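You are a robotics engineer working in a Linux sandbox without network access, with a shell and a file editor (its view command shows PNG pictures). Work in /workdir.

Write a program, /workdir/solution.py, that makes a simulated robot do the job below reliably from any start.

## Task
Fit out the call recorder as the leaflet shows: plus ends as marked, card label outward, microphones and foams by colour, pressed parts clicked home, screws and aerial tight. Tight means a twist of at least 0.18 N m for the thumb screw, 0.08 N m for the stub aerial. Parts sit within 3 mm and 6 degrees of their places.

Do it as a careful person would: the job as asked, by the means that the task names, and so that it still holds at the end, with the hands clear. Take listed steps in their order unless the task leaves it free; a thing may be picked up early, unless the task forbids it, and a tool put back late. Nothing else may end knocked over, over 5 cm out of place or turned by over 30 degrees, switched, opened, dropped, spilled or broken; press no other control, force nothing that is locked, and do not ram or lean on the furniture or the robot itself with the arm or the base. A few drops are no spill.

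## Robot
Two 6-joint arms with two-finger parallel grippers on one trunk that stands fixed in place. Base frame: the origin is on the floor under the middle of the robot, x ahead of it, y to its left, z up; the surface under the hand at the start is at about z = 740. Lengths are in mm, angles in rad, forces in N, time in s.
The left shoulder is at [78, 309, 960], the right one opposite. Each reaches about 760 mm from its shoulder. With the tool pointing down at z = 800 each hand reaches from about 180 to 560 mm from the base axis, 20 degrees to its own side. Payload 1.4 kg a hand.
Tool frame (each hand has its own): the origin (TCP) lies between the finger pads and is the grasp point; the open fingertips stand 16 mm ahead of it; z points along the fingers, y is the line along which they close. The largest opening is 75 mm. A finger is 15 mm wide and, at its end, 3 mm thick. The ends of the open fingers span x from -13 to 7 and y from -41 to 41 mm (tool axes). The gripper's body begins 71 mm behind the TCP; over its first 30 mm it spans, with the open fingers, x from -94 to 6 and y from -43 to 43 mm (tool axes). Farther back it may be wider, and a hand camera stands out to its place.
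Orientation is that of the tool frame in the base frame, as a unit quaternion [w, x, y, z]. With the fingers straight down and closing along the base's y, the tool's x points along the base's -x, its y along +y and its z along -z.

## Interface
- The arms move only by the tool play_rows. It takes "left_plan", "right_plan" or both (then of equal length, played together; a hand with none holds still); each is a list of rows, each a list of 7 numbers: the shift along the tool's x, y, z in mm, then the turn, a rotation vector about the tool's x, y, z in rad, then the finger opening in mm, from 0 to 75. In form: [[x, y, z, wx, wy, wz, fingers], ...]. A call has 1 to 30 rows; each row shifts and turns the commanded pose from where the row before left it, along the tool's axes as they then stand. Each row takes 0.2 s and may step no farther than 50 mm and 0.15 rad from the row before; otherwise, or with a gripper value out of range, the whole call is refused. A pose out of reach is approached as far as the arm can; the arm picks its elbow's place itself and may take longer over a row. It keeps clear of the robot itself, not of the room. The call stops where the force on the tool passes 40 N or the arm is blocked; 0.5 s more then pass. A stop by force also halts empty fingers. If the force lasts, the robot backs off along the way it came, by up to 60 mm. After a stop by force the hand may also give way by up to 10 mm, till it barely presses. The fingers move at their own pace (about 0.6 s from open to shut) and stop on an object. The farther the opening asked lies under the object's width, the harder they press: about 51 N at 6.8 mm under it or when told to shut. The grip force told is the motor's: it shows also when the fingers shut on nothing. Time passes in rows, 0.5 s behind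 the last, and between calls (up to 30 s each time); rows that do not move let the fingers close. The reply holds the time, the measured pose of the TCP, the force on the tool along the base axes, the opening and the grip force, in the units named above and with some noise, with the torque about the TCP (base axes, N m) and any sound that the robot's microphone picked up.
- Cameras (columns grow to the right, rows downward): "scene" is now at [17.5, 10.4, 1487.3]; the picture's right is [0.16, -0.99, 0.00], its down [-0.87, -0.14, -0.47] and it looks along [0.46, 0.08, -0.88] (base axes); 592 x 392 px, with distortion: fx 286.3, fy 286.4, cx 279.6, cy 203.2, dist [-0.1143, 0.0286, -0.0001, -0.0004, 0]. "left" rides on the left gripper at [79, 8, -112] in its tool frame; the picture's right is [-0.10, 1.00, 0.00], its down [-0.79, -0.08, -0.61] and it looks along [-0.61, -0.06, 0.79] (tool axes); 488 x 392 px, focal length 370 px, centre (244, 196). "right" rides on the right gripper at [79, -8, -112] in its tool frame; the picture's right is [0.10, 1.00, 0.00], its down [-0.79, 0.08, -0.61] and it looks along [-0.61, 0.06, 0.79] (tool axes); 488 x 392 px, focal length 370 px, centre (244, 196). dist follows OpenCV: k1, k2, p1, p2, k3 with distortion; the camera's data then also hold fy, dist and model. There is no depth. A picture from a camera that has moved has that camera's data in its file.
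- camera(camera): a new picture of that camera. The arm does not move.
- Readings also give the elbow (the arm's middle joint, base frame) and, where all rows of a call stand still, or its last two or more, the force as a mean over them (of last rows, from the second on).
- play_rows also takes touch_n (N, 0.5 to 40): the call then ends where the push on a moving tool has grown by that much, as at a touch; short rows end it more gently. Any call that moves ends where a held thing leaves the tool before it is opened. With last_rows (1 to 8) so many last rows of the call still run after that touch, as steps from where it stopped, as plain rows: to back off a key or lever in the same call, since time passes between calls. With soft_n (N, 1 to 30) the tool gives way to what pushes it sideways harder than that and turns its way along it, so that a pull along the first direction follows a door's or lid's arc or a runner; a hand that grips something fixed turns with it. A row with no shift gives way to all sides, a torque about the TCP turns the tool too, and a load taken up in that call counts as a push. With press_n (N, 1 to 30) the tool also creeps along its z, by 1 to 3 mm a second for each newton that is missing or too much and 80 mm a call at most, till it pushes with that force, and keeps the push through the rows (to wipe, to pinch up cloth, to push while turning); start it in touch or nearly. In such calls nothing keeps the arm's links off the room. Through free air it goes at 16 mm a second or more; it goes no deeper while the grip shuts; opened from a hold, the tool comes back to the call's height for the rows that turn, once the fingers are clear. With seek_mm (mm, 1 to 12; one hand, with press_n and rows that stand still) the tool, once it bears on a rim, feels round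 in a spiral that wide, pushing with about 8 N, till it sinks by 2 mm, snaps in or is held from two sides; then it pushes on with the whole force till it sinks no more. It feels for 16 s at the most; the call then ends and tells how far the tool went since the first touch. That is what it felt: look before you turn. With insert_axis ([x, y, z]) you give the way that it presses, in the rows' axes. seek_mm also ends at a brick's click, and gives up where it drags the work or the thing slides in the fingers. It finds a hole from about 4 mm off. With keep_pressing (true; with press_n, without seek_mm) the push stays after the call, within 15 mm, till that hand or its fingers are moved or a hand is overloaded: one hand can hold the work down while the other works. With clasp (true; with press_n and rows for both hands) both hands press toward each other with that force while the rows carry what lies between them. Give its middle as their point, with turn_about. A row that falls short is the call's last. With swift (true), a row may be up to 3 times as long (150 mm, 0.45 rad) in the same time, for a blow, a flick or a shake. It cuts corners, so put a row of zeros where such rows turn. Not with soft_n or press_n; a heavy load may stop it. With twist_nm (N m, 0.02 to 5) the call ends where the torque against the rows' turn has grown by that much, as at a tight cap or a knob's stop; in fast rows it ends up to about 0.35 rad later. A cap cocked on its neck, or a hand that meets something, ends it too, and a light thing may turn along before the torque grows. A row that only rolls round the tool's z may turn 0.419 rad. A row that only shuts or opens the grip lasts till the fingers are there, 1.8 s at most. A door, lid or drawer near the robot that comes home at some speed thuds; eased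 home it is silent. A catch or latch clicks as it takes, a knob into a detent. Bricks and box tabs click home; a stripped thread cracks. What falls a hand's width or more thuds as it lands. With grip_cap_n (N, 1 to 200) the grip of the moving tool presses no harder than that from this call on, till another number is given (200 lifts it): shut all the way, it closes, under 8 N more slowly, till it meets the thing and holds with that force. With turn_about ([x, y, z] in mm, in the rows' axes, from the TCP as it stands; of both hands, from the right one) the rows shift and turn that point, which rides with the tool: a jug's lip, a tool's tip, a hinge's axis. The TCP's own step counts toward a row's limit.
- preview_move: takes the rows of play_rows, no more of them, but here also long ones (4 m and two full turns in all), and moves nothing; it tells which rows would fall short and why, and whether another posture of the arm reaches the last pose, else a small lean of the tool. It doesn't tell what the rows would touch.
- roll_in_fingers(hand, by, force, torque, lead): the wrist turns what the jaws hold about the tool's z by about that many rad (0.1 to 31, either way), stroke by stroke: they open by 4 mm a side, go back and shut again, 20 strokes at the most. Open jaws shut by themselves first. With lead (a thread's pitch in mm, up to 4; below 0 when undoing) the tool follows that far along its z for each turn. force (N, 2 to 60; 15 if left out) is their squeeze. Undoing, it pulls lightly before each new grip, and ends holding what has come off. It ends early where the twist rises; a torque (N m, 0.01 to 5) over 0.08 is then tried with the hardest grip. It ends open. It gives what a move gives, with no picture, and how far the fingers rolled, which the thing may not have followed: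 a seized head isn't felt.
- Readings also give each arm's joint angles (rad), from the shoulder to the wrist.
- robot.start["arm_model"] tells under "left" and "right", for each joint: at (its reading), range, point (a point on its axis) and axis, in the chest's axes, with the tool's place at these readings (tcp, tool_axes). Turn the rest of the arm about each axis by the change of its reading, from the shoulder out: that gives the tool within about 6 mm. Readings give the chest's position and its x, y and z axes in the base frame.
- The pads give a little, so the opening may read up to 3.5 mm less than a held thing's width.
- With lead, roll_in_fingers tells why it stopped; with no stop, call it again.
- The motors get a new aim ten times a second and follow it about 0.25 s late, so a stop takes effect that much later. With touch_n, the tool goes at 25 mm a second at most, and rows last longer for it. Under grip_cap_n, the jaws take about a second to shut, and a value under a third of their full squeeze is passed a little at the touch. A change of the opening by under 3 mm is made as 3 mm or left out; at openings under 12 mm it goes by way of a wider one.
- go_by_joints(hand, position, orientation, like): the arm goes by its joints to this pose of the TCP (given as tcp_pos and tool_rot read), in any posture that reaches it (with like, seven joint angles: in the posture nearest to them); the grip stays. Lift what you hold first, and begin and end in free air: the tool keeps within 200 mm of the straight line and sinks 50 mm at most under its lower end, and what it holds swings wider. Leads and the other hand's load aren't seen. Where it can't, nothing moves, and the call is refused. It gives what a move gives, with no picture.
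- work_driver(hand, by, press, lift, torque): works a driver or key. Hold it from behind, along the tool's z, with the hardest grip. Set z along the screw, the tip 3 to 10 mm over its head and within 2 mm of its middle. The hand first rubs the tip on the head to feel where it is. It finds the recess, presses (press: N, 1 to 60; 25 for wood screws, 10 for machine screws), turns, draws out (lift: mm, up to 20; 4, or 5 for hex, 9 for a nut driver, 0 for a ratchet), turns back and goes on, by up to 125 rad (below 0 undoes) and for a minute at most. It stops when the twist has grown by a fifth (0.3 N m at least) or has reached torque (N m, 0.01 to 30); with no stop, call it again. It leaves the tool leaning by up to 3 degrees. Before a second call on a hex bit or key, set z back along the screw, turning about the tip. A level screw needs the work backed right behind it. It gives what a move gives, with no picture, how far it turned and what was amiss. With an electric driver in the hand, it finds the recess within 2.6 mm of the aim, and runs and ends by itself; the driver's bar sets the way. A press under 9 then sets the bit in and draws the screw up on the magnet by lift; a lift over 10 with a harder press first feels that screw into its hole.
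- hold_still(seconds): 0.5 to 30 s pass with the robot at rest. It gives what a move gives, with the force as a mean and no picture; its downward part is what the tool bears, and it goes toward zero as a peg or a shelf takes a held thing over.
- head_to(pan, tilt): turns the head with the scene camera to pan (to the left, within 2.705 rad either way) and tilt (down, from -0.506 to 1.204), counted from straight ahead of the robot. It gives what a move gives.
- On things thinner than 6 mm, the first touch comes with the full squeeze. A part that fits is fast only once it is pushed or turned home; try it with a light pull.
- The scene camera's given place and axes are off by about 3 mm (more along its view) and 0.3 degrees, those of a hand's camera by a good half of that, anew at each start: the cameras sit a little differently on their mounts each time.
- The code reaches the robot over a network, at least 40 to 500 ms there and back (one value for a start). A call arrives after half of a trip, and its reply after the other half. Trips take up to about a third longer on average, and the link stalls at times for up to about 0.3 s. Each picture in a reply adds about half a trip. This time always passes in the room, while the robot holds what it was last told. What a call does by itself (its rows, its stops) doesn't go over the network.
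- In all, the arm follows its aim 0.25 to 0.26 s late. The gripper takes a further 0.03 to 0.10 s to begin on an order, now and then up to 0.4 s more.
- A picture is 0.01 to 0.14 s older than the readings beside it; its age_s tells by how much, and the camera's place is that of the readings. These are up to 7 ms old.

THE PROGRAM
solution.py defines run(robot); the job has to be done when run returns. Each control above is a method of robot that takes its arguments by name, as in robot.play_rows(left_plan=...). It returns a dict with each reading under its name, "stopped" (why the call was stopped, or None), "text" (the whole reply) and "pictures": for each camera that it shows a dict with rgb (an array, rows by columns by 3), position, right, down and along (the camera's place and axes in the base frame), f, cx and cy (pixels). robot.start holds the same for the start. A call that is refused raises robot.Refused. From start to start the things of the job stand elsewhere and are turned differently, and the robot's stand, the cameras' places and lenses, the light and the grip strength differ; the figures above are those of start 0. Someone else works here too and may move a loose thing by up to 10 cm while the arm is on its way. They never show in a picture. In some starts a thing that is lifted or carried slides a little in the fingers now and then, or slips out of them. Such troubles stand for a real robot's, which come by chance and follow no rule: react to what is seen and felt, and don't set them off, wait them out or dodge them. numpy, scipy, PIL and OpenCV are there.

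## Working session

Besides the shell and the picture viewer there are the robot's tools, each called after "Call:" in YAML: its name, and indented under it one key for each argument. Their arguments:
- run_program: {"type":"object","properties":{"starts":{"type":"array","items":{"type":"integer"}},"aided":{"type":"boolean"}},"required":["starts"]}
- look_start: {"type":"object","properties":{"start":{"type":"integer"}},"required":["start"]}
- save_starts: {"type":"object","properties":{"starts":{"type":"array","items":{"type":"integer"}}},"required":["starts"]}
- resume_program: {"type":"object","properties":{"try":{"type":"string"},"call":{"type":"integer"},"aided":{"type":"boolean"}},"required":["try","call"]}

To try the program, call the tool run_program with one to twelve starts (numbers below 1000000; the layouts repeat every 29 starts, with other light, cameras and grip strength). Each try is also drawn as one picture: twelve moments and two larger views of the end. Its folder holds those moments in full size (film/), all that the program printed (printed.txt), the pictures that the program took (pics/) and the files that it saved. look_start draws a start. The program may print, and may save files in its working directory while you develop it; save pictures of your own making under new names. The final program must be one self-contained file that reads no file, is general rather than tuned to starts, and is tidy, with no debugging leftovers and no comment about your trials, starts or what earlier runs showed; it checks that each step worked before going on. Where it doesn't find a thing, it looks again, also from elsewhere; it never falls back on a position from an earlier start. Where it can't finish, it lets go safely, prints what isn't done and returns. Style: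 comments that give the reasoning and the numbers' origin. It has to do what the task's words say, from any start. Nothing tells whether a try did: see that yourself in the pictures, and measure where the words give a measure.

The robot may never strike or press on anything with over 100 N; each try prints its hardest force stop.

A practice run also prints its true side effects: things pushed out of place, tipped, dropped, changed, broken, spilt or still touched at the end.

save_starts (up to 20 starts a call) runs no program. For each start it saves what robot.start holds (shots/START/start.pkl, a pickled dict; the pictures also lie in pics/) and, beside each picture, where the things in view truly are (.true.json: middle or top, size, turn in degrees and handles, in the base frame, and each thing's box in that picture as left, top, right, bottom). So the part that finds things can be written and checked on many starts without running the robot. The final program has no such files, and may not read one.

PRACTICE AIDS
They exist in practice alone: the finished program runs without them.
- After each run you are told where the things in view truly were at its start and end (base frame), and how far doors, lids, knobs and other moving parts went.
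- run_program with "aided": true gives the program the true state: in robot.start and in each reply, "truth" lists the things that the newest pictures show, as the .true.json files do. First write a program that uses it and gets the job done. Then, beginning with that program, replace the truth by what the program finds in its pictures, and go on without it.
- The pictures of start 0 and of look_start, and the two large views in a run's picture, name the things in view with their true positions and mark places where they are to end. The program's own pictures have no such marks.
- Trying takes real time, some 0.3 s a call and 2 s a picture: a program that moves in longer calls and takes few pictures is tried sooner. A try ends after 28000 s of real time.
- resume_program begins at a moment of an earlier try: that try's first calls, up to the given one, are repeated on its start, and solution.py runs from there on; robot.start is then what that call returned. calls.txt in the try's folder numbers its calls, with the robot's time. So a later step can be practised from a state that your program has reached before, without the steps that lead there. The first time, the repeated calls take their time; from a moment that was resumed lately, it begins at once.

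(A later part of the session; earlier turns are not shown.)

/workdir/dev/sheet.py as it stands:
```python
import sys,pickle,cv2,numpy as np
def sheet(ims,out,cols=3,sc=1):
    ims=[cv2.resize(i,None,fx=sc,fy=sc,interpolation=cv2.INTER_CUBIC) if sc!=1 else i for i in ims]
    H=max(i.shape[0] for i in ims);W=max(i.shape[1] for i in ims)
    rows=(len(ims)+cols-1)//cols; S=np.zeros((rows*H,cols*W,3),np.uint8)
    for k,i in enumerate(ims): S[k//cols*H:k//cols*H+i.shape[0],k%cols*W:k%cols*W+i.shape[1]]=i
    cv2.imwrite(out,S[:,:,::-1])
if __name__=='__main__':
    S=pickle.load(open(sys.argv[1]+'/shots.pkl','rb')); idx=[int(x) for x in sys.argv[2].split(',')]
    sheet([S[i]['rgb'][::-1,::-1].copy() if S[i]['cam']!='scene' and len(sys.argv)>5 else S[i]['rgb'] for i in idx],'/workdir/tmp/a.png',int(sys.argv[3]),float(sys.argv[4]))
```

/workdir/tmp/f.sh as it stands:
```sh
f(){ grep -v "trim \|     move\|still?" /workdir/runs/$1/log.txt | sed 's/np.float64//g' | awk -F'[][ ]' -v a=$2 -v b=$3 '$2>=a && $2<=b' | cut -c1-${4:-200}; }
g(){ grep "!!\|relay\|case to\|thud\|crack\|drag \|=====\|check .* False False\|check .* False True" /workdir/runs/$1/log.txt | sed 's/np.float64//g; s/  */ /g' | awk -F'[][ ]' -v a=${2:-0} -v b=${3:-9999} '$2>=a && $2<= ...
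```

```bash
cd /workdir && sed -n 291,563p dev/p8_job.py
```

```text
    def feel(self, aim, depth):
        """Hops till the held part sinks `depth` mm into the mouth of its place. The pictures leave some doubt of
        where that is: each hop goes for the likeliest spot, and one that fails makes those round it unlikely."""
        world, arm, part, place = self.world, aim.arm, aim.part, aim.place
        point, height = apply(part.pose, aim.lead), place.entry + (3 if part is world.lid else 4.5)
        A = (part.motion(point) - place.host.motion(point))[:2]
        doubt, spots = 2 * A @ world.belief.cov @ A.T + np.eye(2), square(41) * 6
        chance = np.exp(-0.5 * (spots @ np.linalg.inv(doubt) * spots).sum(1)) + 0.01
        mouth = place.host.pose[:2, :2] / place.capture
        near = np.linalg.norm((spots[:, None] - spots) @ mouth, axis=-1) < 1
        rest = np.inf       # the height at which the last hop ended
        for _ in range(2 if part.kind.soft else 12):
            if part is world.lid and rest > place.entry + 2:
                # It is over the deck, or has come to rest on it.
                aim.dip(17)
                shy = -3 * world.case.pose[:2, 1]
                aim.trim(17, shy, 1.2, tries=4)
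                self.glide(arm, aim.tool(8.5, shy), 3)
            aside = aim.poise(height, spots[(near @ chance * (1 - 0.002 * (spots ** 2).sum(1))).argmax()])
            if part.kind.soft:
                # A foam that meets the rim slides in the light grip, which only a picture tells.
                aim.dip(place.entry - 2)
                self.glide(arm, aim.tool(place.entry - 10, aside), 2)
                self.look(arm, part, slid=2, guesses=[shift(0, 0, place.entry - aim.over[2]) @ part.pose])
            sunk = aim.over[2] < place.entry - depth if part.kind.soft else aim.probe(place.entry - depth)
            log("hop", aside @ place.host.pose[:2, :2], "->", aim.over @ place.host.pose[:3, :3], arm.reply[arm.name + "_force"], np.sqrt(np.diag(doubt)))
            if sunk:
                return (aside + aim.over[:2]) / 2
            chance[np.linalg.norm((spots - aside) @ mouth, axis=1) < 1] *= 0.15
            rest = aim.over[2]
            if part is not world.lid:
                height = np.clip(rest + 4, height, place.entry + 9)
            aim.dip(height)
        place.misses += 2 * part.kind.soft      # it has slid as far as the fingers allow
        raise Trouble(f"the {part.name} did not find its way in")

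    def thread(self, aim):
        """Starts the card in its slot, which is only 0.6 mm longer and 1 mm wider than it. It goes in aslant, its low
        corner 4 mm short of one end; then it is drawn to that end, sunk, and set upright. Returns where the slot is."""
        arm, card, place = aim.arm, aim.part, aim.place
        lean, side = abs(aim.spin[0, 2]), np.sign(aim.spin[0, 2])
        way, aim.lead = side * place.pose[:3, 0], 12 * side * X
        aim.spin = shift(8 * side * X) @ aim.spin @ shift(-aim.lead)
        # A touch on the slot's wall tells how far the card stands out of the fingers.
        aim.poise(place.entry + 8, 3.4 * place.pose[:2, 1])
        aim.probe(place.entry - 7)
        log("touch", aim.over @ place.pose[:3, :3], arm.reply[arm.name + "_force"])
        if abs(aim.over[2] - place.entry) < 6:
            card.local = inv(arm.pose) @ shift(0, 0, place.entry - aim.over[2]) @ card.pose
        aim.dip(place.entry + 4.5)
        self.feel(aim, 8.5 * lean)
        arm.load_at = aim.tip
        for pull in (2, 3.2):
            arm.load = pull * way
            arm.step([], np.zeros(0))
            aim.probe(place.entry - 4.5)
            log("drawn", aim.over @ place.pose[:3, :3], arm.reply[arm.name + "_force"])
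        aim.spin, arm.load = np.eye(4), way - 3 * Z
        self.glide(arm, aim.tool(aim.over[2], aim.over[:2]), 2, 1)
        aim.lead, arm.load = place.lead, 0.5 * way
        log("upright", aim.over @ place.pose[:3, :3], arm.reply[arm.name + "_force"])
        return aim.over[:2]

    def seat(self, arm, place):
        """Lowers the held part into the mouth of its place. Returns the stance."""
        part = self.world.held(arm)
        # At 0.14 rad, the card's low corner sinks 3 mm before the other one meets the rim.
        choices = [[place.pose @ turn(a * Y) for a in both(lean)] for lean in (0.14, 0.09)] if part.kind is CARD else [place.goals()]
        stance = next(filter(None, (self.placing(arm, goals) for goals in choices)), None)
        place.misses += 1
        if stance is None:
            place.misses += 3
            raise Trouble(f"the {part.name} lies badly in the hand")
        aim = Aim(stance, part, place)
        self.line_up(aim)
        aside = self.thread(aim) if part.kind is CARD else self.feel(aim, min(4.5, (place.entry - place.loose) / 2))
        self.glide(arm, aim.tool(place.loose - 4, aside), 3)
        log("glided", aim.over, arm.reply[arm.name + "_force"])
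        if aim.over[2] > place.loose + 2.5 and "snap" not in arm.heard:
            self.press(arm, aim.tip, 6)
        if (aim.over[2] > place.loose + 3.5 or norm(aim.over[:2]) > 9) and "snap" not in arm.heard:
            raise Trouble(f"the {part.name} did not go down into its place")
        return stance

    def press(self, arm, tip, most):
        """Pushes straight down at `tip`, harder and harder, till there is a click."""
        start, arm.load = arm.pose, np.zeros(3)
        for force in np.linspace(0, most, 1 + int(np.ceil(most / 6)))[1:]:
            q = arm.solve(shift(0, 0, (arm.pose - start)[2, 3]) @ start, 0.02)
            q = arm.q.copy() if q is None else q
            arm.bear(tip, q, force + np.array([-4, -2, -1, 0, 0]))
            log("bear", force, (arm.pose - start)[:3, 3], arm.reply[arm.name + "_force"], arm.reply["stopped"], self.peek(arm))
            if arm.reply["stopped"] or "snap" in arm.heard:
                break
        arm.bear(tip, arm.q.copy(), force * np.array([0.6, 0.3, 0, 0]))

    def peek(self, arm):  # DEV
        pass  # DEV

    def press_home(self, arm, place, tip=None):
        self.press(arm, apply(self.world.held(arm).local, place.lead) if tip is None else tip, place.push)
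        place.pushes += 1
        place.felt |= "snap" in arm.heard

    def tamp(self, part, place):
        """Pushes a foam down with the fingertips on its top; in a grip it would pinch the microphone."""
        grip, obstacles = Grip(shift(0, 0, part.kind.length) @ DOWN @ shift(-FINGERTIP), 0), self.planner.obstacles([part])
        stance = min((s for arm in self.world.arms for s in self.planner.stances(arm, part, part.pose, grip, obstacles)),
                     key=lambda s: s.cost, default=None)
        if stance is None:
            raise Trouble(f"the hand can't stand over the {part.name}")
        self.hover(stance, part)
        stance = self.follow_up(part, stance)
        arm, arm.grip, arm.heard = stance.arm, 8, ""
        self.glide(arm, stance.raised(7), 6)
        arm.trim(FINGERTIP, stance.raised(7), (1.2, 3, 0.03, 0.2), 5)
        self.glide(arm, stance.tool, 4, 0)
        self.press_home(arm, place, FINGERTIP)
        part.put(place.pose, (1, 1, 3, 0.03, 0.03, 0), place.host)
        self.draw_back(arm, part)

    def sweep(self, arm, part, pose, grip):
        """The longest run of stances, 15 degrees apart, through which a hand can turn clockwise."""
        stances = sorted(self.planner.stances(arm, part, pose, grip, self.planner.obstacles([part])),
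                         key=lambda s: -arm.solve(s.tool)[5])
        breaks = [k + 1 for k, (a, b) in enumerate(zip(stances, stances[1:])) if norm(gap(a.tool, b.tool)[3:]) > 0.3]
        return max(np.split(np.array(stances, object), breaks), key=len)

    def tighten(self, part, place):
        """Turns a screw or the aerial, stroke by stroke, till it is tight. Both have a pitch of 1 mm."""
        def due():
            return shift(0, 0, max(place.loose - place.turned / (2 * np.pi), 0)) @ place.pose

        part.put(due(), (0.7, 0.7, 1.5, 0.02, 0.02, 0), place.host)
        run = max((self.sweep(arm, part, part.pose, grip) for arm in self.world.arms
                   for grip in GRIPS[part.kind] if grip.pose[2, 2] < -0.99), key=len)
        if len(run) < 4:
            raise Trouble(f"there is no room to turn the {part.name}")
        arm, grip, opening = run[0].arm, run[0].grip, min(s.opening for s in run)
        first, axis = inv(part.pose) @ run[0].tool, inv(grip.pose)[:3, 3]
        self.approach(part, run[0])
        if not place.holds(part):
            raise Trouble(f"the {part.name} is not in its thread")
        # A stroke has to fit into one call. The pads slip at some 0.013 N m for each newton
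        # of grip; they are set to slip at about twice the twist asked, which spares the thread.
        span, squeeze, stiff = min((len(run) - 1) * np.pi / 12, 3.9), 10 + 90 * place.torque, 0
        log("strokes of", span, arm.name, opening, truth_line(part))
        for stroke in range(int(2 * np.pi * (place.loose + 2) / span) + 8):
            path = [arm.solve(due() @ first @ about(axis, np.r_[0, 0, 0, 0, 0, a]), 0.02) for a in np.arange(0, span, 0.132)]
            path = [q for q in path if q is not None][:9 if stiff else None]       # slipping pads creep off the head
            self.go(arm, [q for q in path[::-1] if q[5] > arm.q[5]] or path[:1], 1)
            arm.trim(GRASP, arm.frames(path[0])[-1], (1.2, 2, 0.03, 0.1), 4)
            self.shut(part, run[0], squeeze)
            arm.load, arm.load_at = -3 * Z, GRASP       # a light push starts the thread
            arm.follow(path, 0)
            stop, twist = arm.reply["stopped"] or "", abs(arm.reply[arm.name + "_torque"][2])
            place.turned += abs(path[0][5] - arm.q[5])
            astray = norm((apply(arm.pose, axis) - place.pose[:3, 3])[:2])
            log(" stroke", stroke, round(twist, 2), round(place.turned, 1), gap(arm.frames(path[-1])[-1], arm.pose), arm.reply[arm.name + "_force"], arm.width, stop)
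            self.relax(arm)
            arm.set_grip(opening, grip_cap_n=200)
            if astray > 15 or (stop and "left the tool" not in stop):
                raise Trouble(stop or f"the {part.name} does not turn true")
            # The joints' friction adds up to 0.08 N m to the reading. So the twist has to be felt
            # twice, and more often if it comes before the thread can have run down.
            if twist > place.torque + 0.08:
                stiff += 1
            elif stop or twist > 0.11:
                squeeze *= 1.15     # the pads slip too soon
            if stiff >= (2 if place.turned > 5 * place.loose else 4):
                place.felt = True
                break
        part.put(due(), (0.7, 0.7, 1.5, 0.02, 0.02, 0), place.host)
        self.draw_back(arm, part)

    def fit(self, arm, place):
        """Sets the held part into its place, and presses it home if the hand stands upright."""
        part, arm.heard = self.world.held(arm), ""
        stance = self.seat(arm, place)
        if place.push and not part.kind.soft and arm.pose[2, 2] < -0.95:
            self.press_home(arm, place)
        place.felt |= "snap" in arm.heard
        self.let_go(arm, stance.opening, place.host)

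    def finish(self, part, place):
        """Brings home a part that rests in the mouth of its place."""
        if place.torque:
            return self.tighten(part, place)
        if part.kind.soft:
            return self.tamp(part, place)
        upright = [s for s in self.planner.takes(part).values() if s.tool[2, 2] < -0.95 and s.grip.fits]
        if not upright:
            raise Trouble(f"the hand can't stand over the {part.name}")
        stance = self.approach(part, min(upright, key=lambda s: s.cost + 30 * s.tool[2, 2]))
        self.take(part, stance)
        self.press_home(stance.arm, place)
        self.let_go(stance.arm, stance.opening, place.host)

    def check(self, part, place):
        """Counts a part as fitted if it has clicked, or is tight and looks so. Where only the pictures can tell, they must have
        shown it within narrower bounds; a part that should have clicked must also have had the full push twice."""
        aside, high, angle = place.miss(part)
        if place.felt:
            home = place.clicks or (aside < 6 and -6 < high < 3 and angle < 0.2)
        else:
            home = (part.sure and aside < 3 and -4 < high < 2.5 and angle < (0.025 if part.kind.big else 0.11)
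                    and not place.torque and place.pushes >= 2 * place.clicks)
        log("check", part.name, home, place.felt, place.pushes, part.sure, np.array([aside, high, angle]), truth_line(part), truth_line(self.world.case))
        place.felt &= home
        if home:
            part.put(part.pose if part.kind.big else place.pose, np.repeat([0.3, 0.002], 3), place.host)
            part.sure = part.fitted = True
            place.part = part

    def advance(self, place):
        """One step toward having a part fitted at this place. Returns whether it is."""
        world = self.world
        self.locate()
        arm = next((a for a in world.arms if world.held(a)), None)
        parts = [p for p in place.parts if p.known and not p.fitted]
        if not (parts and world.case.known):
            place.searches += 1
            for body in [world.case, *place.parts]:
                body.unseen |= place.searches < 3       # it may have been overlooked
            raise Trouble(f"no {place.name} or no case is to be seen")
        part = world.held(arm) if arm else next((p for p in parts if place.holds(p)), None)
        if arm and (part not in parts or (place.misses > 2 and part is not world.card)):
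            self.put_aside(arm)         # a new grip may do better, but a card can't be taken off the table
        elif arm:
            self.fit(arm, place)
            self.check(part, place)
        elif part:
            self.finish(part, place)
            self.check(part, place)
        elif self.awkwardness(world.case.pose) < 8 or self.place_case():
            self.fetch(parts, place)
        return place.part is not None

    def persist(self, step, tries):
        """Repeats a step till it tells that it is done."""
        troubled = False
        for _ in range(tries):
            try:
                if troubled:
                    self.recover()
                troubled = False
                if step():
                    return True
            except (Trouble, self.robot.Refused) as trouble:
                print("Trying again:", trouble)
                troubled = True
        return False

    def tidy(self):
        """Empties both hands and takes them out of the way."""
        self.recover()
        for arm in self.world.arms:
            if self.world.held(arm):
                self.put_aside(arm)
            self.park(arm)
        return True

    def work(self):
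        self.survey()
        self.persist(lambda: self.locate() or self.place_case(), 12)
        # Each step builds on those before it, so the work ends at one that can't be done.
        for place in self.places:
            if not self.persist(lambda: self.advance(place), 24):
                break
        self.persist(self.tidy, 4)
        undone = [place.name for place in self.places if place.part is None]
        print("Not fitted: " + ", ".join(undone) if undone else "The recorder is fitted out.")
```

```bash
cd /workdir && . tmp/f.sh && g 029_start76 0 700 170; echo; f 029_start76 0 215 170 | grep -v "^\[.*\]   \|bear\|hop" | head -90
```

```text
[202 487] case to [310. 0.] -1.57 left 2.8 [-0. 0. -1.] ['cell 2']
[202 487] relay cell 2 left 4.8 [302.99 182.99 752.71] [ 0.71 0.71 -0. ]
[217 516] !! Trying again: stopped in row 8 (left hand): the held thing left the tool; the commanded pose is now the measured one
[224 525] case to [310. 0.] -1.57 left 2.8 [-0. 0. -1.] ['cell 2']
[224 525] relay cell 2 left 4.9 [302.99 182.99 752.71] [ 0.71 0.71 -0. ]
[254 573] case to [310. 0.] -1.57 left 2.8 [-0. 0. -1.] []
[277 616] ===== cell cell 2 left 2.5 [ 0.02 0.02 -1. ] [314.0, 200.0, 753.0] yaw 45.0 tilt 0
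[313 677] ===== cell cell 3 left 2.5 [ 0. 0.02 -1. ] [368.0, 379.0, 753.0] yaw 80.0 tilt 0
[316 689] >> heard: thud, thud
[318 690] !! Trying again: the cell 3 is not where it was
[561 1298] ===== cell cell 3 left 2.6 [ 0.02 0.01 -1. ] [397.0, 384.0, 753.0] yaw 26.0 tilt 178
[659 1524] >> heard: thud
[659 1524] !! Trying again: stopped in row 7 (left hand): the held thing left the tool; the commanded pose is now the measured one
[665 1534] relay cell 3 left 8.7 [320. 175.95 752.71] [ 0. 1. -0.]
[681 1574] !! Trying again: stopped in row 16 (left hand): the held thing left the tool; the commanded pose is now the measured one
[688 1586] ===== cell cell 3 left 3.1 [ 0. -0.2 -0.98] [312.0, 203.0, 753.0] yaw 88.0 tilt 34

[6 13] ink [np.float32(33.59764), np.float32(23.49312)]
[6 13] survey ov/0006.jpg
[12 30] inspect left [568.98 109.   764.  ] doubt: ['lid', 'block', 'leaflet', 'yellow foam', 'yellow microphone', 'cell 1', 'cell 2', 'cell 3', 'cell 4', 'aerial', 'scre
[15 37] inspect left [767.44 474.24 760.5 ] doubt: ['block', 'leaflet', 'yellow foam', 'yellow microphone', 'cell 1', 'cell 2', 'cell 3', 'cell 4', 'aerial', 'screw 1', '
[20 42] inspect left [521.73 346.51 755.  ] doubt: ['leaflet', 'yellow foam', 'yellow microphone', 'cell 1', 'cell 2', 'cell 3', 'aerial', 'screw 1', 'screw 2', 'card'] o
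[25 59] inspect right [ 495.32 -147.89  768.6 ] doubt: ['leaflet', 'red foam', 'yellow microphone', 'cell 1', 'cell 2', 'cell 3', 'aerial', 'screw 1', 'screw 2', 'card'] 
[30 79] lost card
[30 79] inspect left [ 478.81 -108.01  769.39] doubt: ['leaflet', 'yellow microphone', 'cell 1', 'cell 2', 'cell 3', 'aerial', 'screw 1', 'screw 2', 'card'] ov/0030.jpg
[33 84] inspect left [549.95 -13.61 750.  ] doubt: ['leaflet', 'yellow microphone', 'cell 1', 'cell 3', 'aerial', 'screw 1', 'card'] ov/0033.jpg
[39 110] lost yellow microphone
[39 110] inspect right [549.93 -13.27 750.  ] doubt: ['leaflet', 'yellow microphone', 'cell 3', 'aerial', 'screw 1', 'card'] ov/0039.jpg
[44 129] lost yellow microphone
[44 129] inspect left [473.06 261.24 780.  ] doubt: ['leaflet', 'yellow microphone', 'cell 3', 'aerial', 'screw 1', 'card'] ov/0044.jpg
[44 129] lost yellow microphone
[47 135] inspect left [368.72 381.   753.  ] doubt: ['leaflet', 'yellow microphone', 'aerial', 'screw 1', 'card'] ov/0047.jpg
[50 142] lost yellow microphone
[50 142] inspect left [582.86 109.85 756.9 ] doubt: ['leaflet', 'yellow microphone', 'aerial', 'screw 1', 'card'] ov/0050.jpg
[53 148] lost yellow microphone
[53 148] inspect left [368.54 495.91 750.  ] doubt: ['leaflet', 'yellow microphone', 'aerial', 'screw 1', 'card'] ov/0053.jpg
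[58 164] inspect right [ 562.66 -255.2   782.75] doubt: ['leaflet', 'card'] ov/0058.jpg
[63 182] inspect left [458.36 294.45 756.  ] doubt: ['block', 'leaflet', 'card'] ov/0063.jpg
[66 186] inspect left [511.34 348.62 755.01] doubt: ['leaflet', 'card'] ov/0066.jpg
[70 197] inspect left [458.1  294.58 756.  ] doubt: ['leaflet', 'card'] ov/0070.jpg
[76 216] inspect right [458.4  294.24 756.  ] doubt: ['block', 'leaflet', 'card'] ov/0076.jpg
[82 233] inspect left [528.86 336.98 755.04] doubt: ['leaflet', 'card'] ov/0082.jpg
[82 233] lost card
[86 243] survey ov/0086.jpg
[88 245] survey ov/0088.jpg
[91 253] inspect left [450. 300. 755.] doubt: ['block', 'leaflet', 'card'] ov/0091.jpg
[91 253] lost block
[91 253] lost card
[94 258] inspect left [550. 350. 755.] doubt: ['block', 'leaflet'] ov/0094.jpg
[97 263] inspect left [500. 250. 755.] doubt: ['block', 'leaflet'] ov/0097.jpg
[100 267] inspect left [500. 450. 755.] doubt: ['block', 'leaflet'] ov/0100.jpg
[103 271] inspect left [400. 400. 755.] doubt: ['block', 'leaflet'] ov/0103.jpg
[106 276] inspect left [650. 200. 755.] doubt: ['block', 'leaflet'] ov/0106.jpg
[109 280] inspect left [550. 550. 755.] doubt: ['block', 'leaflet'] ov/0109.jpg
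[112 289] inspect left [650. 150. 755.] doubt: ['block', 'leaflet'] ov/0112.jpg
[115 295] inspect left [300. 350. 755.] doubt: ['block', 'leaflet'] ov/0115.jpg
[118 300] inspect left [350. 150. 755.] doubt: ['block', 'leaflet'] ov/0118.jpg
[123 319] inspect right [650. 100. 755.] doubt: ['block', 'leaflet', 'red microphone'] ov/0123.jpg
[128 338] inspect left [546.16 -39.74 749.72] doubt: ['board', 'block', 'leaflet', 'yellow microphone'] ov/0128.jpg
[131 343] lost yellow microphone
[131 343] inspect left [ 513.26 -144.3   750.51] doubt: ['block', 'leaflet', 'yellow microphone'] ov/0131.jpg
[134 349] lost yellow microphone
[134 349] inspect left [479.03  -4.49 756.7 ] doubt: ['block', 'leaflet', 'yellow microphone'] ov/0134.jpg
[134 349] lost yellow microphone
[139 357] inspect left [800. 400. 755.] doubt: ['block', 'leaflet', 'yellow microphone'] ov/0139.jpg
[142 362] inspect left [550. 650. 755.] doubt: ['block', 'leaflet', 'yellow microphone'] ov/0142.jpg
[147 368] inspect left [350. 600. 755.] doubt: ['block', 'leaflet', 'yellow microphone'] ov/0147.jpg
[154 384] inspect right [250. 150. 755.] doubt: ['block', 'leaflet', 'yellow microphone'] ov/0154.jpg
[159 396] inspect left [250. 550. 755.] doubt: ['block', 'leaflet'] ov/0159.jpg
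[162 404] inspect left [350. -50. 755.] doubt: ['block', 'leaflet'] ov/0162.jpg
[166 418] inspect right [ 500. -150.  755.] doubt: ['block', 'leaflet'] ov/0166.jpg
[169 427] inspect right [ 750. -100.  755.] doubt: ['block', 'leaflet'] ov/0169.jpg
[172 432] inspect right [ 300. -150.  755.] doubt: ['block', 'leaflet'] ov/0172.jpg
[175 437] inspect right [ 500. -250.  755.] doubt: ['block', 'leaflet'] ov/0175.jpg
[178 444] inspect right [ 800. -200.  755.] doubt: ['block', 'leaflet'] ov/0178.jpg
[181 450] inspect right [ 300. -300.  755.] doubt: ['block', 'leaflet'] ov/0181.jpg
[184 455] inspect right [ 550. -350.  755.] doubt: ['block', 'leaflet'] ov/0184.jpg
[189 462] inspect right [ 800. -350.  755.] doubt: ['block', 'leaflet'] ov/0189.jpg
[192 466] inspect right [ 550. -450.  755.] doubt: ['block', 'leaflet'] ov/0192.jpg
[195 471] inspect right [ 250. -400.  755.] doubt: ['block', 'leaflet'] ov/0195.jpg
[199 481] inspect right [ 800. -500.  755.] doubt: ['block', 'leaflet'] ov/0199.jpg
[202 487] inspect right [ 250. -500.  755.] doubt: ['block', 'leaflet'] ov/0202.jpg
[202 487] case: staying 343.16 best [(2.7), (2.7), (2.8)]
[202 487] case to [310.   0.] -1.57 left 2.8 [-0.  0. -1.] ['cell 2']
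[202 487] relay cell 2 left 4.8 [302.99 182.99 752.71] [ 0.71  0.71 -0.  ]
[207 502] look left [('cell 2', (0.6), (1.0))] ov/0207.jpg
[212 507] look left [('cell 2', (0.62), (1.0))] ov/0212.jpg
[215 513] at grip 14 [ 0.51 -0.09 -0.52 -0.   -0.   -0.  ]
```

```bash
cd /workdir && cat dev/hx.py dev/drv_full.py
```

```text
"""dev harness: logging, overlays, recording, state for resuming"""
import pickle,sys,os,time,traceback,io
import p8_job,p2_models,p6_plan
from p8_job import *
from tw import draw,truth_of,NAMES
np.set_printoptions(precision=2,suppress=True,linewidth=220)
class Capped(Exception): pass
class Rec:
    def __init__(s,robot): s.r=robot;s.start=robot.start;s.Refused=robot.Refused;s.n=0;s.t=robot.start.get('t',0);s.truth=robot.start.get('truth');s.last=''
    def __getattr__(s,name):
        def f(**k):
            s.n+=1;s.last=name
            if s.n>G.get('cap',2400): raise Capped()
            out=getattr(s.r,name)(**k);s.t=out.get('t',s.t)
            if out.get('truth'): s.truth=out['truth']
            for line in out.get('text','').split('\n'):
                if any(w in line.lower() for w in('sound','heard','click','thud','stopped','crack','out of reach')) and 'stopped: None' not in line: log('   >>',line[:200])
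            return out
        return f
G={}
def log(*a):
    R=G['R'];a=list(a)
    for k,x in enumerate(a):
        if isinstance(x,View):
            os.makedirs('ov',exist_ok=True);name=f'ov/{R.n:04d}.jpg';a[k]=name
            cv2.imwrite(name,draw(G['w'],x,2)[:,:,::-1],[cv2.IMWRITE_JPEG_QUALITY,80])
            w=G['w'];pickle.dump(dict(raw=cv2.imencode('.png',np.clip(x.raw,0,255).astype(np.uint8))[1],gain=w.gains[x.carrier],f=x.f,centre=x.centre,pose=x.pose,cam=x.carrier.name,widths=[m.width for m in w.arms],mounts=[m.mount for m in w.arms],things={b.name:b.pose for b in w.known()},truth=R.truth),open(name[:-3]+'pkl','wb'))
        elif isinstance(x,(float,np.floating)): a[k]=round(float(x),2)
    print(f'[{R.n} {R.t:.0f}]',*a,file=G['f'],flush=True)
KINDS=[CASE,LID,LEAFLET,CARD,BLOCK,BOARD,CELL,DRIER,SCREW,AERIAL,*MICROPHONES.values(),*FOAMS.values()]
class P(pickle.Pickler):
    def persistent_id(s,o):
        if isinstance(o,Rec): return 'R'
        if isinstance(o,Kind): return KINDS.index(o)
class U(pickle.Unpickler):
    def persistent_load(s,i): return G['R'] if i=='R' else KINDS[i]
def dump(job):
    os.makedirs('state',exist_ok=True)
    P(open(f"state/{G['R'].n:04d}.pkl",'wb')).dump(job)
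def trouble(*a):
    log('!!',*a);G['tr']=G.get('tr',0)+1
    if G['tr']>G.get('most',99): raise Capped()
def patch():
    for m in list(sys.modules.values()):
        if getattr(m,'__name__','').startswith('p') and getattr(m,'__file__','') and '/workdir/dev' in m.__file__ and hasattr(m,'log'):
            m.log=log;m.errs=errs;m.truth_line=truth_line;m.print=trouble
    if not hasattr(Job,'_advance'):
        Job._advance=Job.advance;Job.advance=lambda s,p:(dump(s),log('advance',p.name),s._advance(p))[2]
def attach(robot,cls,state=None):
    R=G['R']=Rec(robot);G['f']=open('log.txt','w');patch()
    h=U(open(state,'rb')).load() if state else cls(R)
    G['w']=h.world;return h
def load(state):
    G['R']=Rec.__new__(Rec);G['R'].__dict__.update(n=0,t=0,truth=None);h=U(open(state,'rb')).load();G['w']=h.world;return h
def errs(w,bodies=None):
    T=G['R'].truth or []
    return ' '.join(f"{b.name}:{(b.centre-t['centre']).round(1)}" for b in bodies or w.known() for t in [truth_of(b,T)] if t)
def truth_line(b):
    t=truth_of(b,G['R'].truth or [])
    return t and f"{t['centre']} yaw {t['yaw']} tilt {t['tilt']}"
def summary(h):
    print('t',round(G['R'].t),'calls',G['R'].n,'undone',[p.name for p in h.places if p.part is None])
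import sys; sys.path.insert(0,'/workdir/dev')
from hx import *
def run(robot):
    h=attach(robot,Job);G["most"]=12;G["cap"]=1700
    try: h.work()
    except Capped: print('capped')
    summary(h)
```

```bash
cd /workdir && cat dev/ov.py; python dev/ov.py 029_start76 6,20,63,66,82,91 2 0.75
```

```text
"""usage: ov.py run n1,n2,.. [cols] [scale] [crop x0,y0,x1,y1 in 2x px]"""
import sys,cv2,glob,os
from sheet import sheet
run=glob.glob('/workdir/runs/'+sys.argv[1]+'*')[0];ims=[]
have=[int(os.path.basename(p)[:4]) for p in glob.glob(run+'/ov/*.jpg')]
for n in sys.argv[2].split(','):
    n=min(have,key=lambda k:abs(k-int(n)))
    im=cv2.imread(f'{run}/ov/{n:04d}.jpg')[:,:,::-1].copy()
    if len(sys.argv)>5: a,b,c,d=map(int,sys.argv[5].split(','));im=im[b:d,a:c].copy()
    cv2.putText(im,str(n),(4,22),0,.8,(255,255,255),2);ims.append(im)
sheet(ims,'/workdir/tmp/a.png',int(sys.argv[3]) if len(sys.argv)>3 else 3,float(sys.argv[4]) if len(sys.argv)>4 else .6)
```

View /workdir/tmp/a.png

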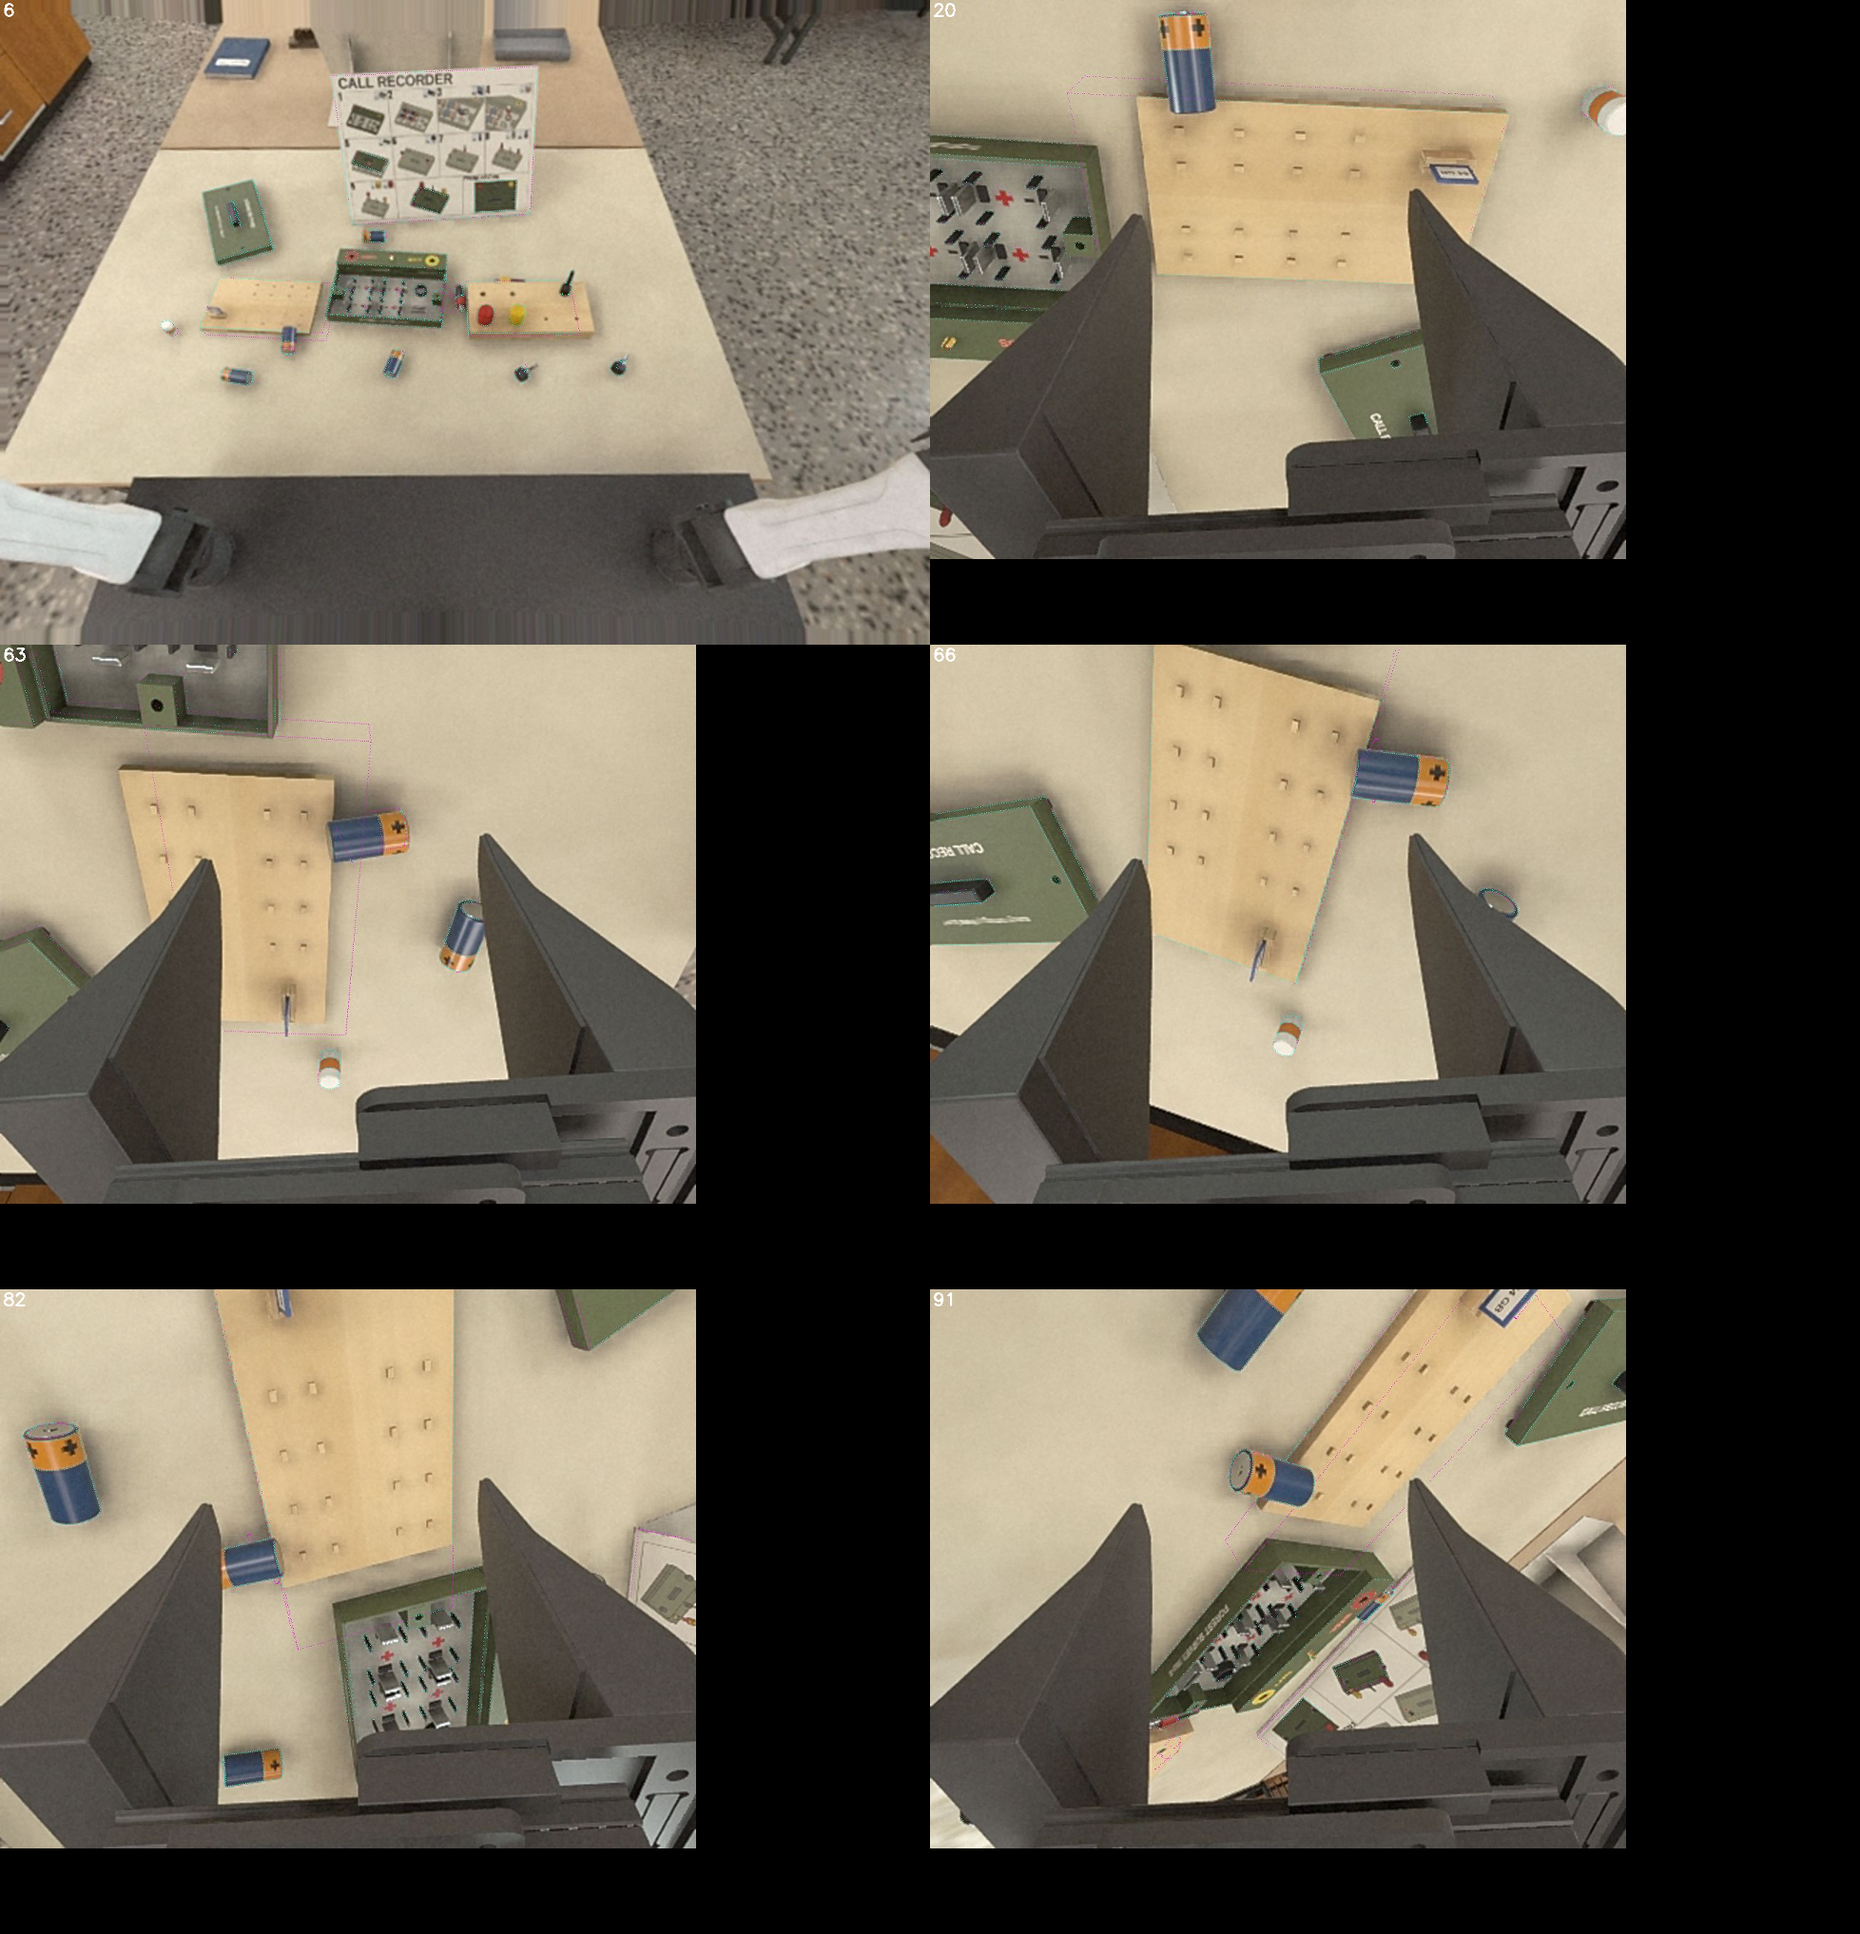

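```bash
cd /workdir && cat dev/p2_models.py
```

```text
from p1_math import *

# ------------------------------------------------------------------ models
# Sizes were measured from pictures of the parts, and colours are as they look
# from above once the table's is scaled to MAT's. Each thing's z axis points up as it
# stands or is fitted, from its lowest point; a cell's runs from minus to plus.
TABLE = 740.0
MAT, GREEN, GREY, HOLE, BLACK, STEEL, BRASS, RED, YELLOW, ORANGE, BLUE, WHITE, WOOD, PAPER = range(14)
PAINTS = np.float32([(180, 166, 136), (80, 84, 55), (106, 101, 89), (18, 17, 14), (46, 44, 40), (118, 113, 103),
                     (140, 100, 42), (145, 44, 35), (180, 142, 32), (165, 100, 45), (50, 58, 78), (215, 206, 192),
                     (187, 156, 109), (205, 195, 177)])

# Places in the case: x runs along the deck toward the yellow socket, y toward the deck.
FLOOR, RIM, DECK, LID_TOP = 7.0, 28.0, 40.0, 45.0
CRADLES = [(-56, 2), (-56, -44), (8, 2), (8, -44)]
SLOT, RING, STUD = (66, -46), (66, 2), (0, 60.3)
BOSSES = [(-102.2, -21), (102.2, -21)]
SOCKETS = {"red": (-85, 60.3), "yellow": (85, 60.3)}
HOLDER = shift(-78, -35, 8.6)       # where the card stands on the board


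def slab(xs, ys, zs):
    """A box for the collision test."""
    low, high = np.sort([xs, ys, zs], 1).T
    return shift((low + high) / 2), (high - low) / 2, False


def drum(radius, zs, centre=(0, 0)):
    """An upright cylinder for the collision test."""
    return shift(*centre, np.mean(zs)), np.array([radius, radius, (zs[1] - zs[0]) / 2]), True


class Kind:
    """A sort of thing: how it looks, the room it takes and how it can rest.
    A rest is (tilt of its axis, height of its middle over what it rests on)."""

    def __init__(self, mesh, solids, rests=((0, None),), turns=1, weight=0.0):
        self.mesh, self.solids, self.weight = mesh, solids, weight      # the weight in N, where it matters
        self.soft = False
        self.twin = None            # the turn end for end, where the thing then looks much the same
        self.turns = turns          # how often it looks the same in a full turn; 0 if round
        self.length = mesh.points[:, 2].max()
        self.middle = np.array([0, 0, self.length / 2])
        self.size = np.linalg.norm(mesh.points - self.middle, axis=1).max()
        self.big = self.size > 100
        self.rests = [(tilt, self.length / 2 if height is None else height) for tilt, height in rests]
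        self.tilts = [tilt for tilt, height in rests if tilt or height is None]       # those on a bare top
        self.dots = mesh.dots(self.size / (9 if self.big else 6.5))
        balls = []
        for pose, half, is_round in solids:
            r = min(half.min(), 14)
            lines = [np.linspace(r - h, h - r, int((h - r) / max(r, 8) + 1.8)) for h in half]
            points = np.stack(np.meshgrid(*lines), -1).reshape(-1, 3)
            if is_round:
                points = points[np.hypot(*points[:, :2].T) <= half[0] - r + 0.01] if r == half[0] else \
                    np.vstack([circle(half[0] - r, (0, 0, z), 8) for z in lines[2]])
            balls += [(*p, r) for p in apply(pose, points)]
        self.balls = np.array(balls)


def make_case():
    m = Mesh()
    m.box((-115, 115), (39.7, 81), (2.6, DECK), GREEN)
    m.loft([[(d - 115, d - 81, z), (115 - d, d - 81, z), (115 - d, 38.8 - d, z), (d - 115, 38.8 - d, z)]
            for d, z in ((0, 2.6), (0, RIM), (2.8, RIM), (2.8, FLOOR))], [None, GREEN, GREEN, GREEN, GREY])
    m.lathe([(2.9, DECK), (2.9, 48)], [None, BRASS, BRASS], STUD)
    m.lathe([(12.9, FLOOR), (12.9, 15.3), (9.9, 15.3), (9.9, FLOOR + 0.1)], [None, BLACK, BLACK, BLACK, GREY], RING)
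    m.box((51, 81), (-51.5, -40.5), (FLOOR, 19), GREY, sure=False)
    solids = [slab((-115, 115), (39.7, 81), (0, DECK)), slab((-115, 115), (-81, 39), (0, FLOOR)),
              slab((-115, 115), (-81, -78.2), (0, RIM)), slab((-115, 115), (36, 39), (0, RIM)),
              drum(3, (DECK, 49), STUD), drum(13, (FLOOR, 16), RING), slab((51, 81), (-51.5, -40.5), (FLOOR, 20))]
    for s, colour, boss, socket in zip((-1, 1), (RED, YELLOW), BOSSES, SOCKETS.values()):
        m.box((s * 92.15, s * 112.2), (-30.1, -11.9), (FLOOR, RIM + 0.3), GREEN)
        m.face(circle(3.07, (*boss, RIM + 0.4)), HOLE)
        m.face(circle(14, (*socket, DECK + 0.1), 32), colour)
        m.face(circle(6.1, (*socket, DECK + 0.2)), HOLE)
        solids += [slab((s * 112, s * 115), (-81, 39), (0, RIM)), slab((s * 92, s * 113), (-30, -12), (0, RIM))]
    for x, y in CRADLES:
        m.patch((x + 1.2, x + 12.2), (y - 2, y + 2), FLOOR + 0.1, RED)
        m.patch((x + 4.7, x + 8.7), (y - 5.5, y + 5.5), FLOOR + 0.1, RED)
        for s in (-1, 1):
            m.box((x + s * 26, x + s * 29), (y - 7, y + 7), (FLOOR, 27.7), STEEL, sure=False)
            for t in (-1, 1):
                m.box((x + s * 16.85, x + s * 22.25), (y + t * 13.65, y + t * 15.65), (FLOOR, 21.1), BLACK)
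            solids += [slab((x + s * 25, x + s * 29), (y - 7, y + 7), (FLOOR, 28)),
                       slab((x + s * 17, x + s * 22), (y - 15.6, y + 15.6), (FLOOR, 21))]
    return Kind(m.done(creases=True), solids, weight=8.5)


def make_lid():
    m = Mesh()
    m.box((-115, 115), (-59.9, 59.9), (6, 22.8), GREEN)       # it stands on four tabs, 6 mm high
    m.loft([[(d - 35, d - 7, z), (35 - d, d - 7, z), (35 - d, 7 - d, z), (d - 35, 7 - d, z)]
            for d, z in ((0.3, 22.8), (0.3, 39.3), (1.7, 41))], [None, BLACK, BLACK, BLACK])       # the handle
    for x, _ in BOSSES:
        m.face(circle(3.5, (x, 0, 22.9)), HOLE)
    return Kind(m.done(creases=True), [slab((-115, 115), (-60, 60), (0, 23)), slab((-35, 35), (-7, 7), (23, 41))], weight=2.2)


def make_plank(length, width, height, fittings=()):
    m, boxes = Mesh(), [((-length, length), (-width, width), (0, height)), *fittings]
    for box in boxes:
        m.box(*box, WOOD, sure=box is boxes[0])
    return Kind(m.done(creases=True), [slab(*box) for box in boxes], turns=2)


def make_leaflet():
    """An A3 sheet on a stand, leaning back by 33 degrees. It is known by its three darkest pictures."""
    lean, m, dark = turn(0.57 * Y), Mesh(), Mesh()
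    m.face(apply(lean, [(0, 210, 2), (0, -210, 2), (0, -210, 301), (0, 210, 301)]), PAPER)
    for corners in ([(-77, 14), (-173, 14), (-173, 81), (-77, 81)], [(69, 42), (3, 14), (-19, 53), (45, 76)],
                    [(190, 136), (128, 112), (111, 135), (172, 159)]):
        for mesh in (m, dark):
            mesh.face(apply(lean, [(-0.3, y, z) for y, z in corners]), GREEN)
    kind = Kind(m.done(), [(lean @ shift(20, 0, 150), np.array([25, 212, 158]), False)])
    kind.dots = dark.done().dots(8)
    return kind


def make_card():
    m = Mesh()
    m.box((-11.95, 11.95), (-1, 1), (0, 32), BLUE)
    m.face([(-9.7, -1.1, 14.6), (9.7, -1.1, 14.6), (9.7, -1.1, 29.1), (-9.7, -1.1, 29.1)], WHITE)
    m.stub = 25     # seen on edge, only its 2 mm wide ends tell where it lies in its own plane
    return Kind(m.done(), [slab((-12, 12), (-1.5, 1.5), (0, 32))])


def make_round(profile, colours, drums, rests, steel=None, twin=None):
    """A turned part, maybe with a steel end. Turned over about the height `twin`, it looks much the same."""
    m = Mesh()
    m.lathe(profile, colours)
    if steel:
        m.lathe(steel, [STEEL] * len(steel) + [None])
    kind = Kind(m.done(), [drum(r, zs) for r, *zs in drums], rests, turns=0)
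    kind.twin = twin and about(twin * Z, np.r_[0, 0, 0, 0, np.pi, 0])
    return kind


def make_microphone(colour):
    return make_round([(9.7, 12.2), (10.1, 12.6), (10.1, 31.4), (9.7, 31.8), (7.8, 31.8), (7.8, 63.5), (6.1, 65.2)],
                      [colour] * 5 + [BLACK] * 3, [(5, 0, 12), (10.5, 12, 32), (8, 32, 65)],
                      [(1.64, 10), (0, 20.6)], steel=[(4, 0), (4.9, 1), (4.9, 12.2)])


def make_foam(colour):
    kind = make_round([(13.5, 0), (15.9, 3), (15.9, 28.8), (13.2, 37), (7.5, 39.3), (2, 40)], [colour] * 7,
                      [(16, 0, 40)], [(0, None), (1.57, 16)], twin=19.5)
    kind.soft = True
    return kind


CASE, LID, LEAFLET, CARD = make_case(), make_lid(), make_leaflet(), make_card()
BLOCK = make_plank(120, 60.2, 30)
# The board has sixteen pegs and, at x = -78, the card's holder.
BOARD = make_plank(110, 65, 8.6, [((-93, -63), (-40, -30), (8.6, 21))] + [
    ((x - 3, x + 3), (y - 2, y + 2), (8.6, 13)) for x in (-23, 14, 51, 88) for y in (-46.7, -23.3, 23.3, 46.7)])
CELL = make_round([(10.8, 0), (12.7, 0), (12.7, 31.6), (12.7, 47.4), (12.5, 48.1), (10.8, 48.1)],
                  [STEEL, BLUE, BLUE, ORANGE, BLUE, BLUE, STEEL], [(13, 0, 48.5)], [(1.571, 13), (0, None)], twin=24)
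DRIER = make_round([(8.7, 0), (9.35, 0.7), (9.35, 9.1), (9.35, 20.9), (9.35, 29.3), (8.7, 30)],
                   [WHITE, WHITE, WHITE, ORANGE, WHITE, WHITE, WHITE], [(9.5, 0, 30)], [(0, None), (1.571, 9.5)])
SCREW = make_round([(11.4, 31.8), (12.75, 33.1), (12.75, 44.4), (11.4, 45.8)], [BLACK] * 5,
                   [(3, 0, 23), (6, 23, 32), (12.7, 32, 46)], [(1.571, 12.6), (1.26, 9), (np.pi, None), (0, 0)],
                   steel=[(1.7, 0), (2.7, 1.5), (2.7, 23), (6, 23), (6, 31.8)], twin=38.8)
SCREW_HEAD = 38.8 * Z
AERIAL = make_round([(10.4, 0), (10.4, 4.7), (10.4, 20), (4.4, 27), (4.4, 60.2), (3.4, 68.3)],
                    [BRASS, BRASS] + [BLACK] * 5, [(10.5, 0, 23), (4.5, 23, 69)], [(0, None), (1.571, 10.5), (1.71, 7.5)])
MICROPHONES = {"red": make_microphone(RED), "yellow": make_microphone(YELLOW)}
FOAMS = {"red": make_foam(RED), "yellow": make_foam(YELLOW)}

# A finger's sections: z, x of its far edge, y of its inner and outer faces. Its near face is at x = 6.2.
SECTIONS = np.array([(-61, -76, 3.1, 24.5), (-53.1, -66.5, 3.1, 25.25), (-10.6, -29.6, 0.97, 7.55),
                     (2.7, -16.8, 0, 5.17), (16.2, -4.65, 0.03, 2.8)])


def make_finger(s):
    m = Mesh()
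    m.loft([[(x, s * a, z), (6.2, s * a, z), (6.2, s * b, z), (x, s * b, z)][::s] for z, x, a, b in SECTIONS], [BLACK] * 6)
    return m.done()


def make_cover(*box):
    m = Mesh()
    m.box(*box, BLACK, sure=False)
    return m.done()


FINGERS = {s: make_finger(s) for s in (-1, 1)}
RACK, BODY = make_cover((-12, 6.5), (-31, 31), (-72, -61)), make_cover((-92, 4), (-43, 43), (-105, -71))


def hand_meshes(side, opening):
    """The fingers, the rack that the hand's camera sees on the outer one, and the gripper's body."""
    return [*((FINGERS[s], shift(0, s * opening / 2, 0)) for s in (-1, 1)),
            (RACK, shift(0, side * (opening / 2 - 6), 0)), (BODY, np.eye(4))]
```

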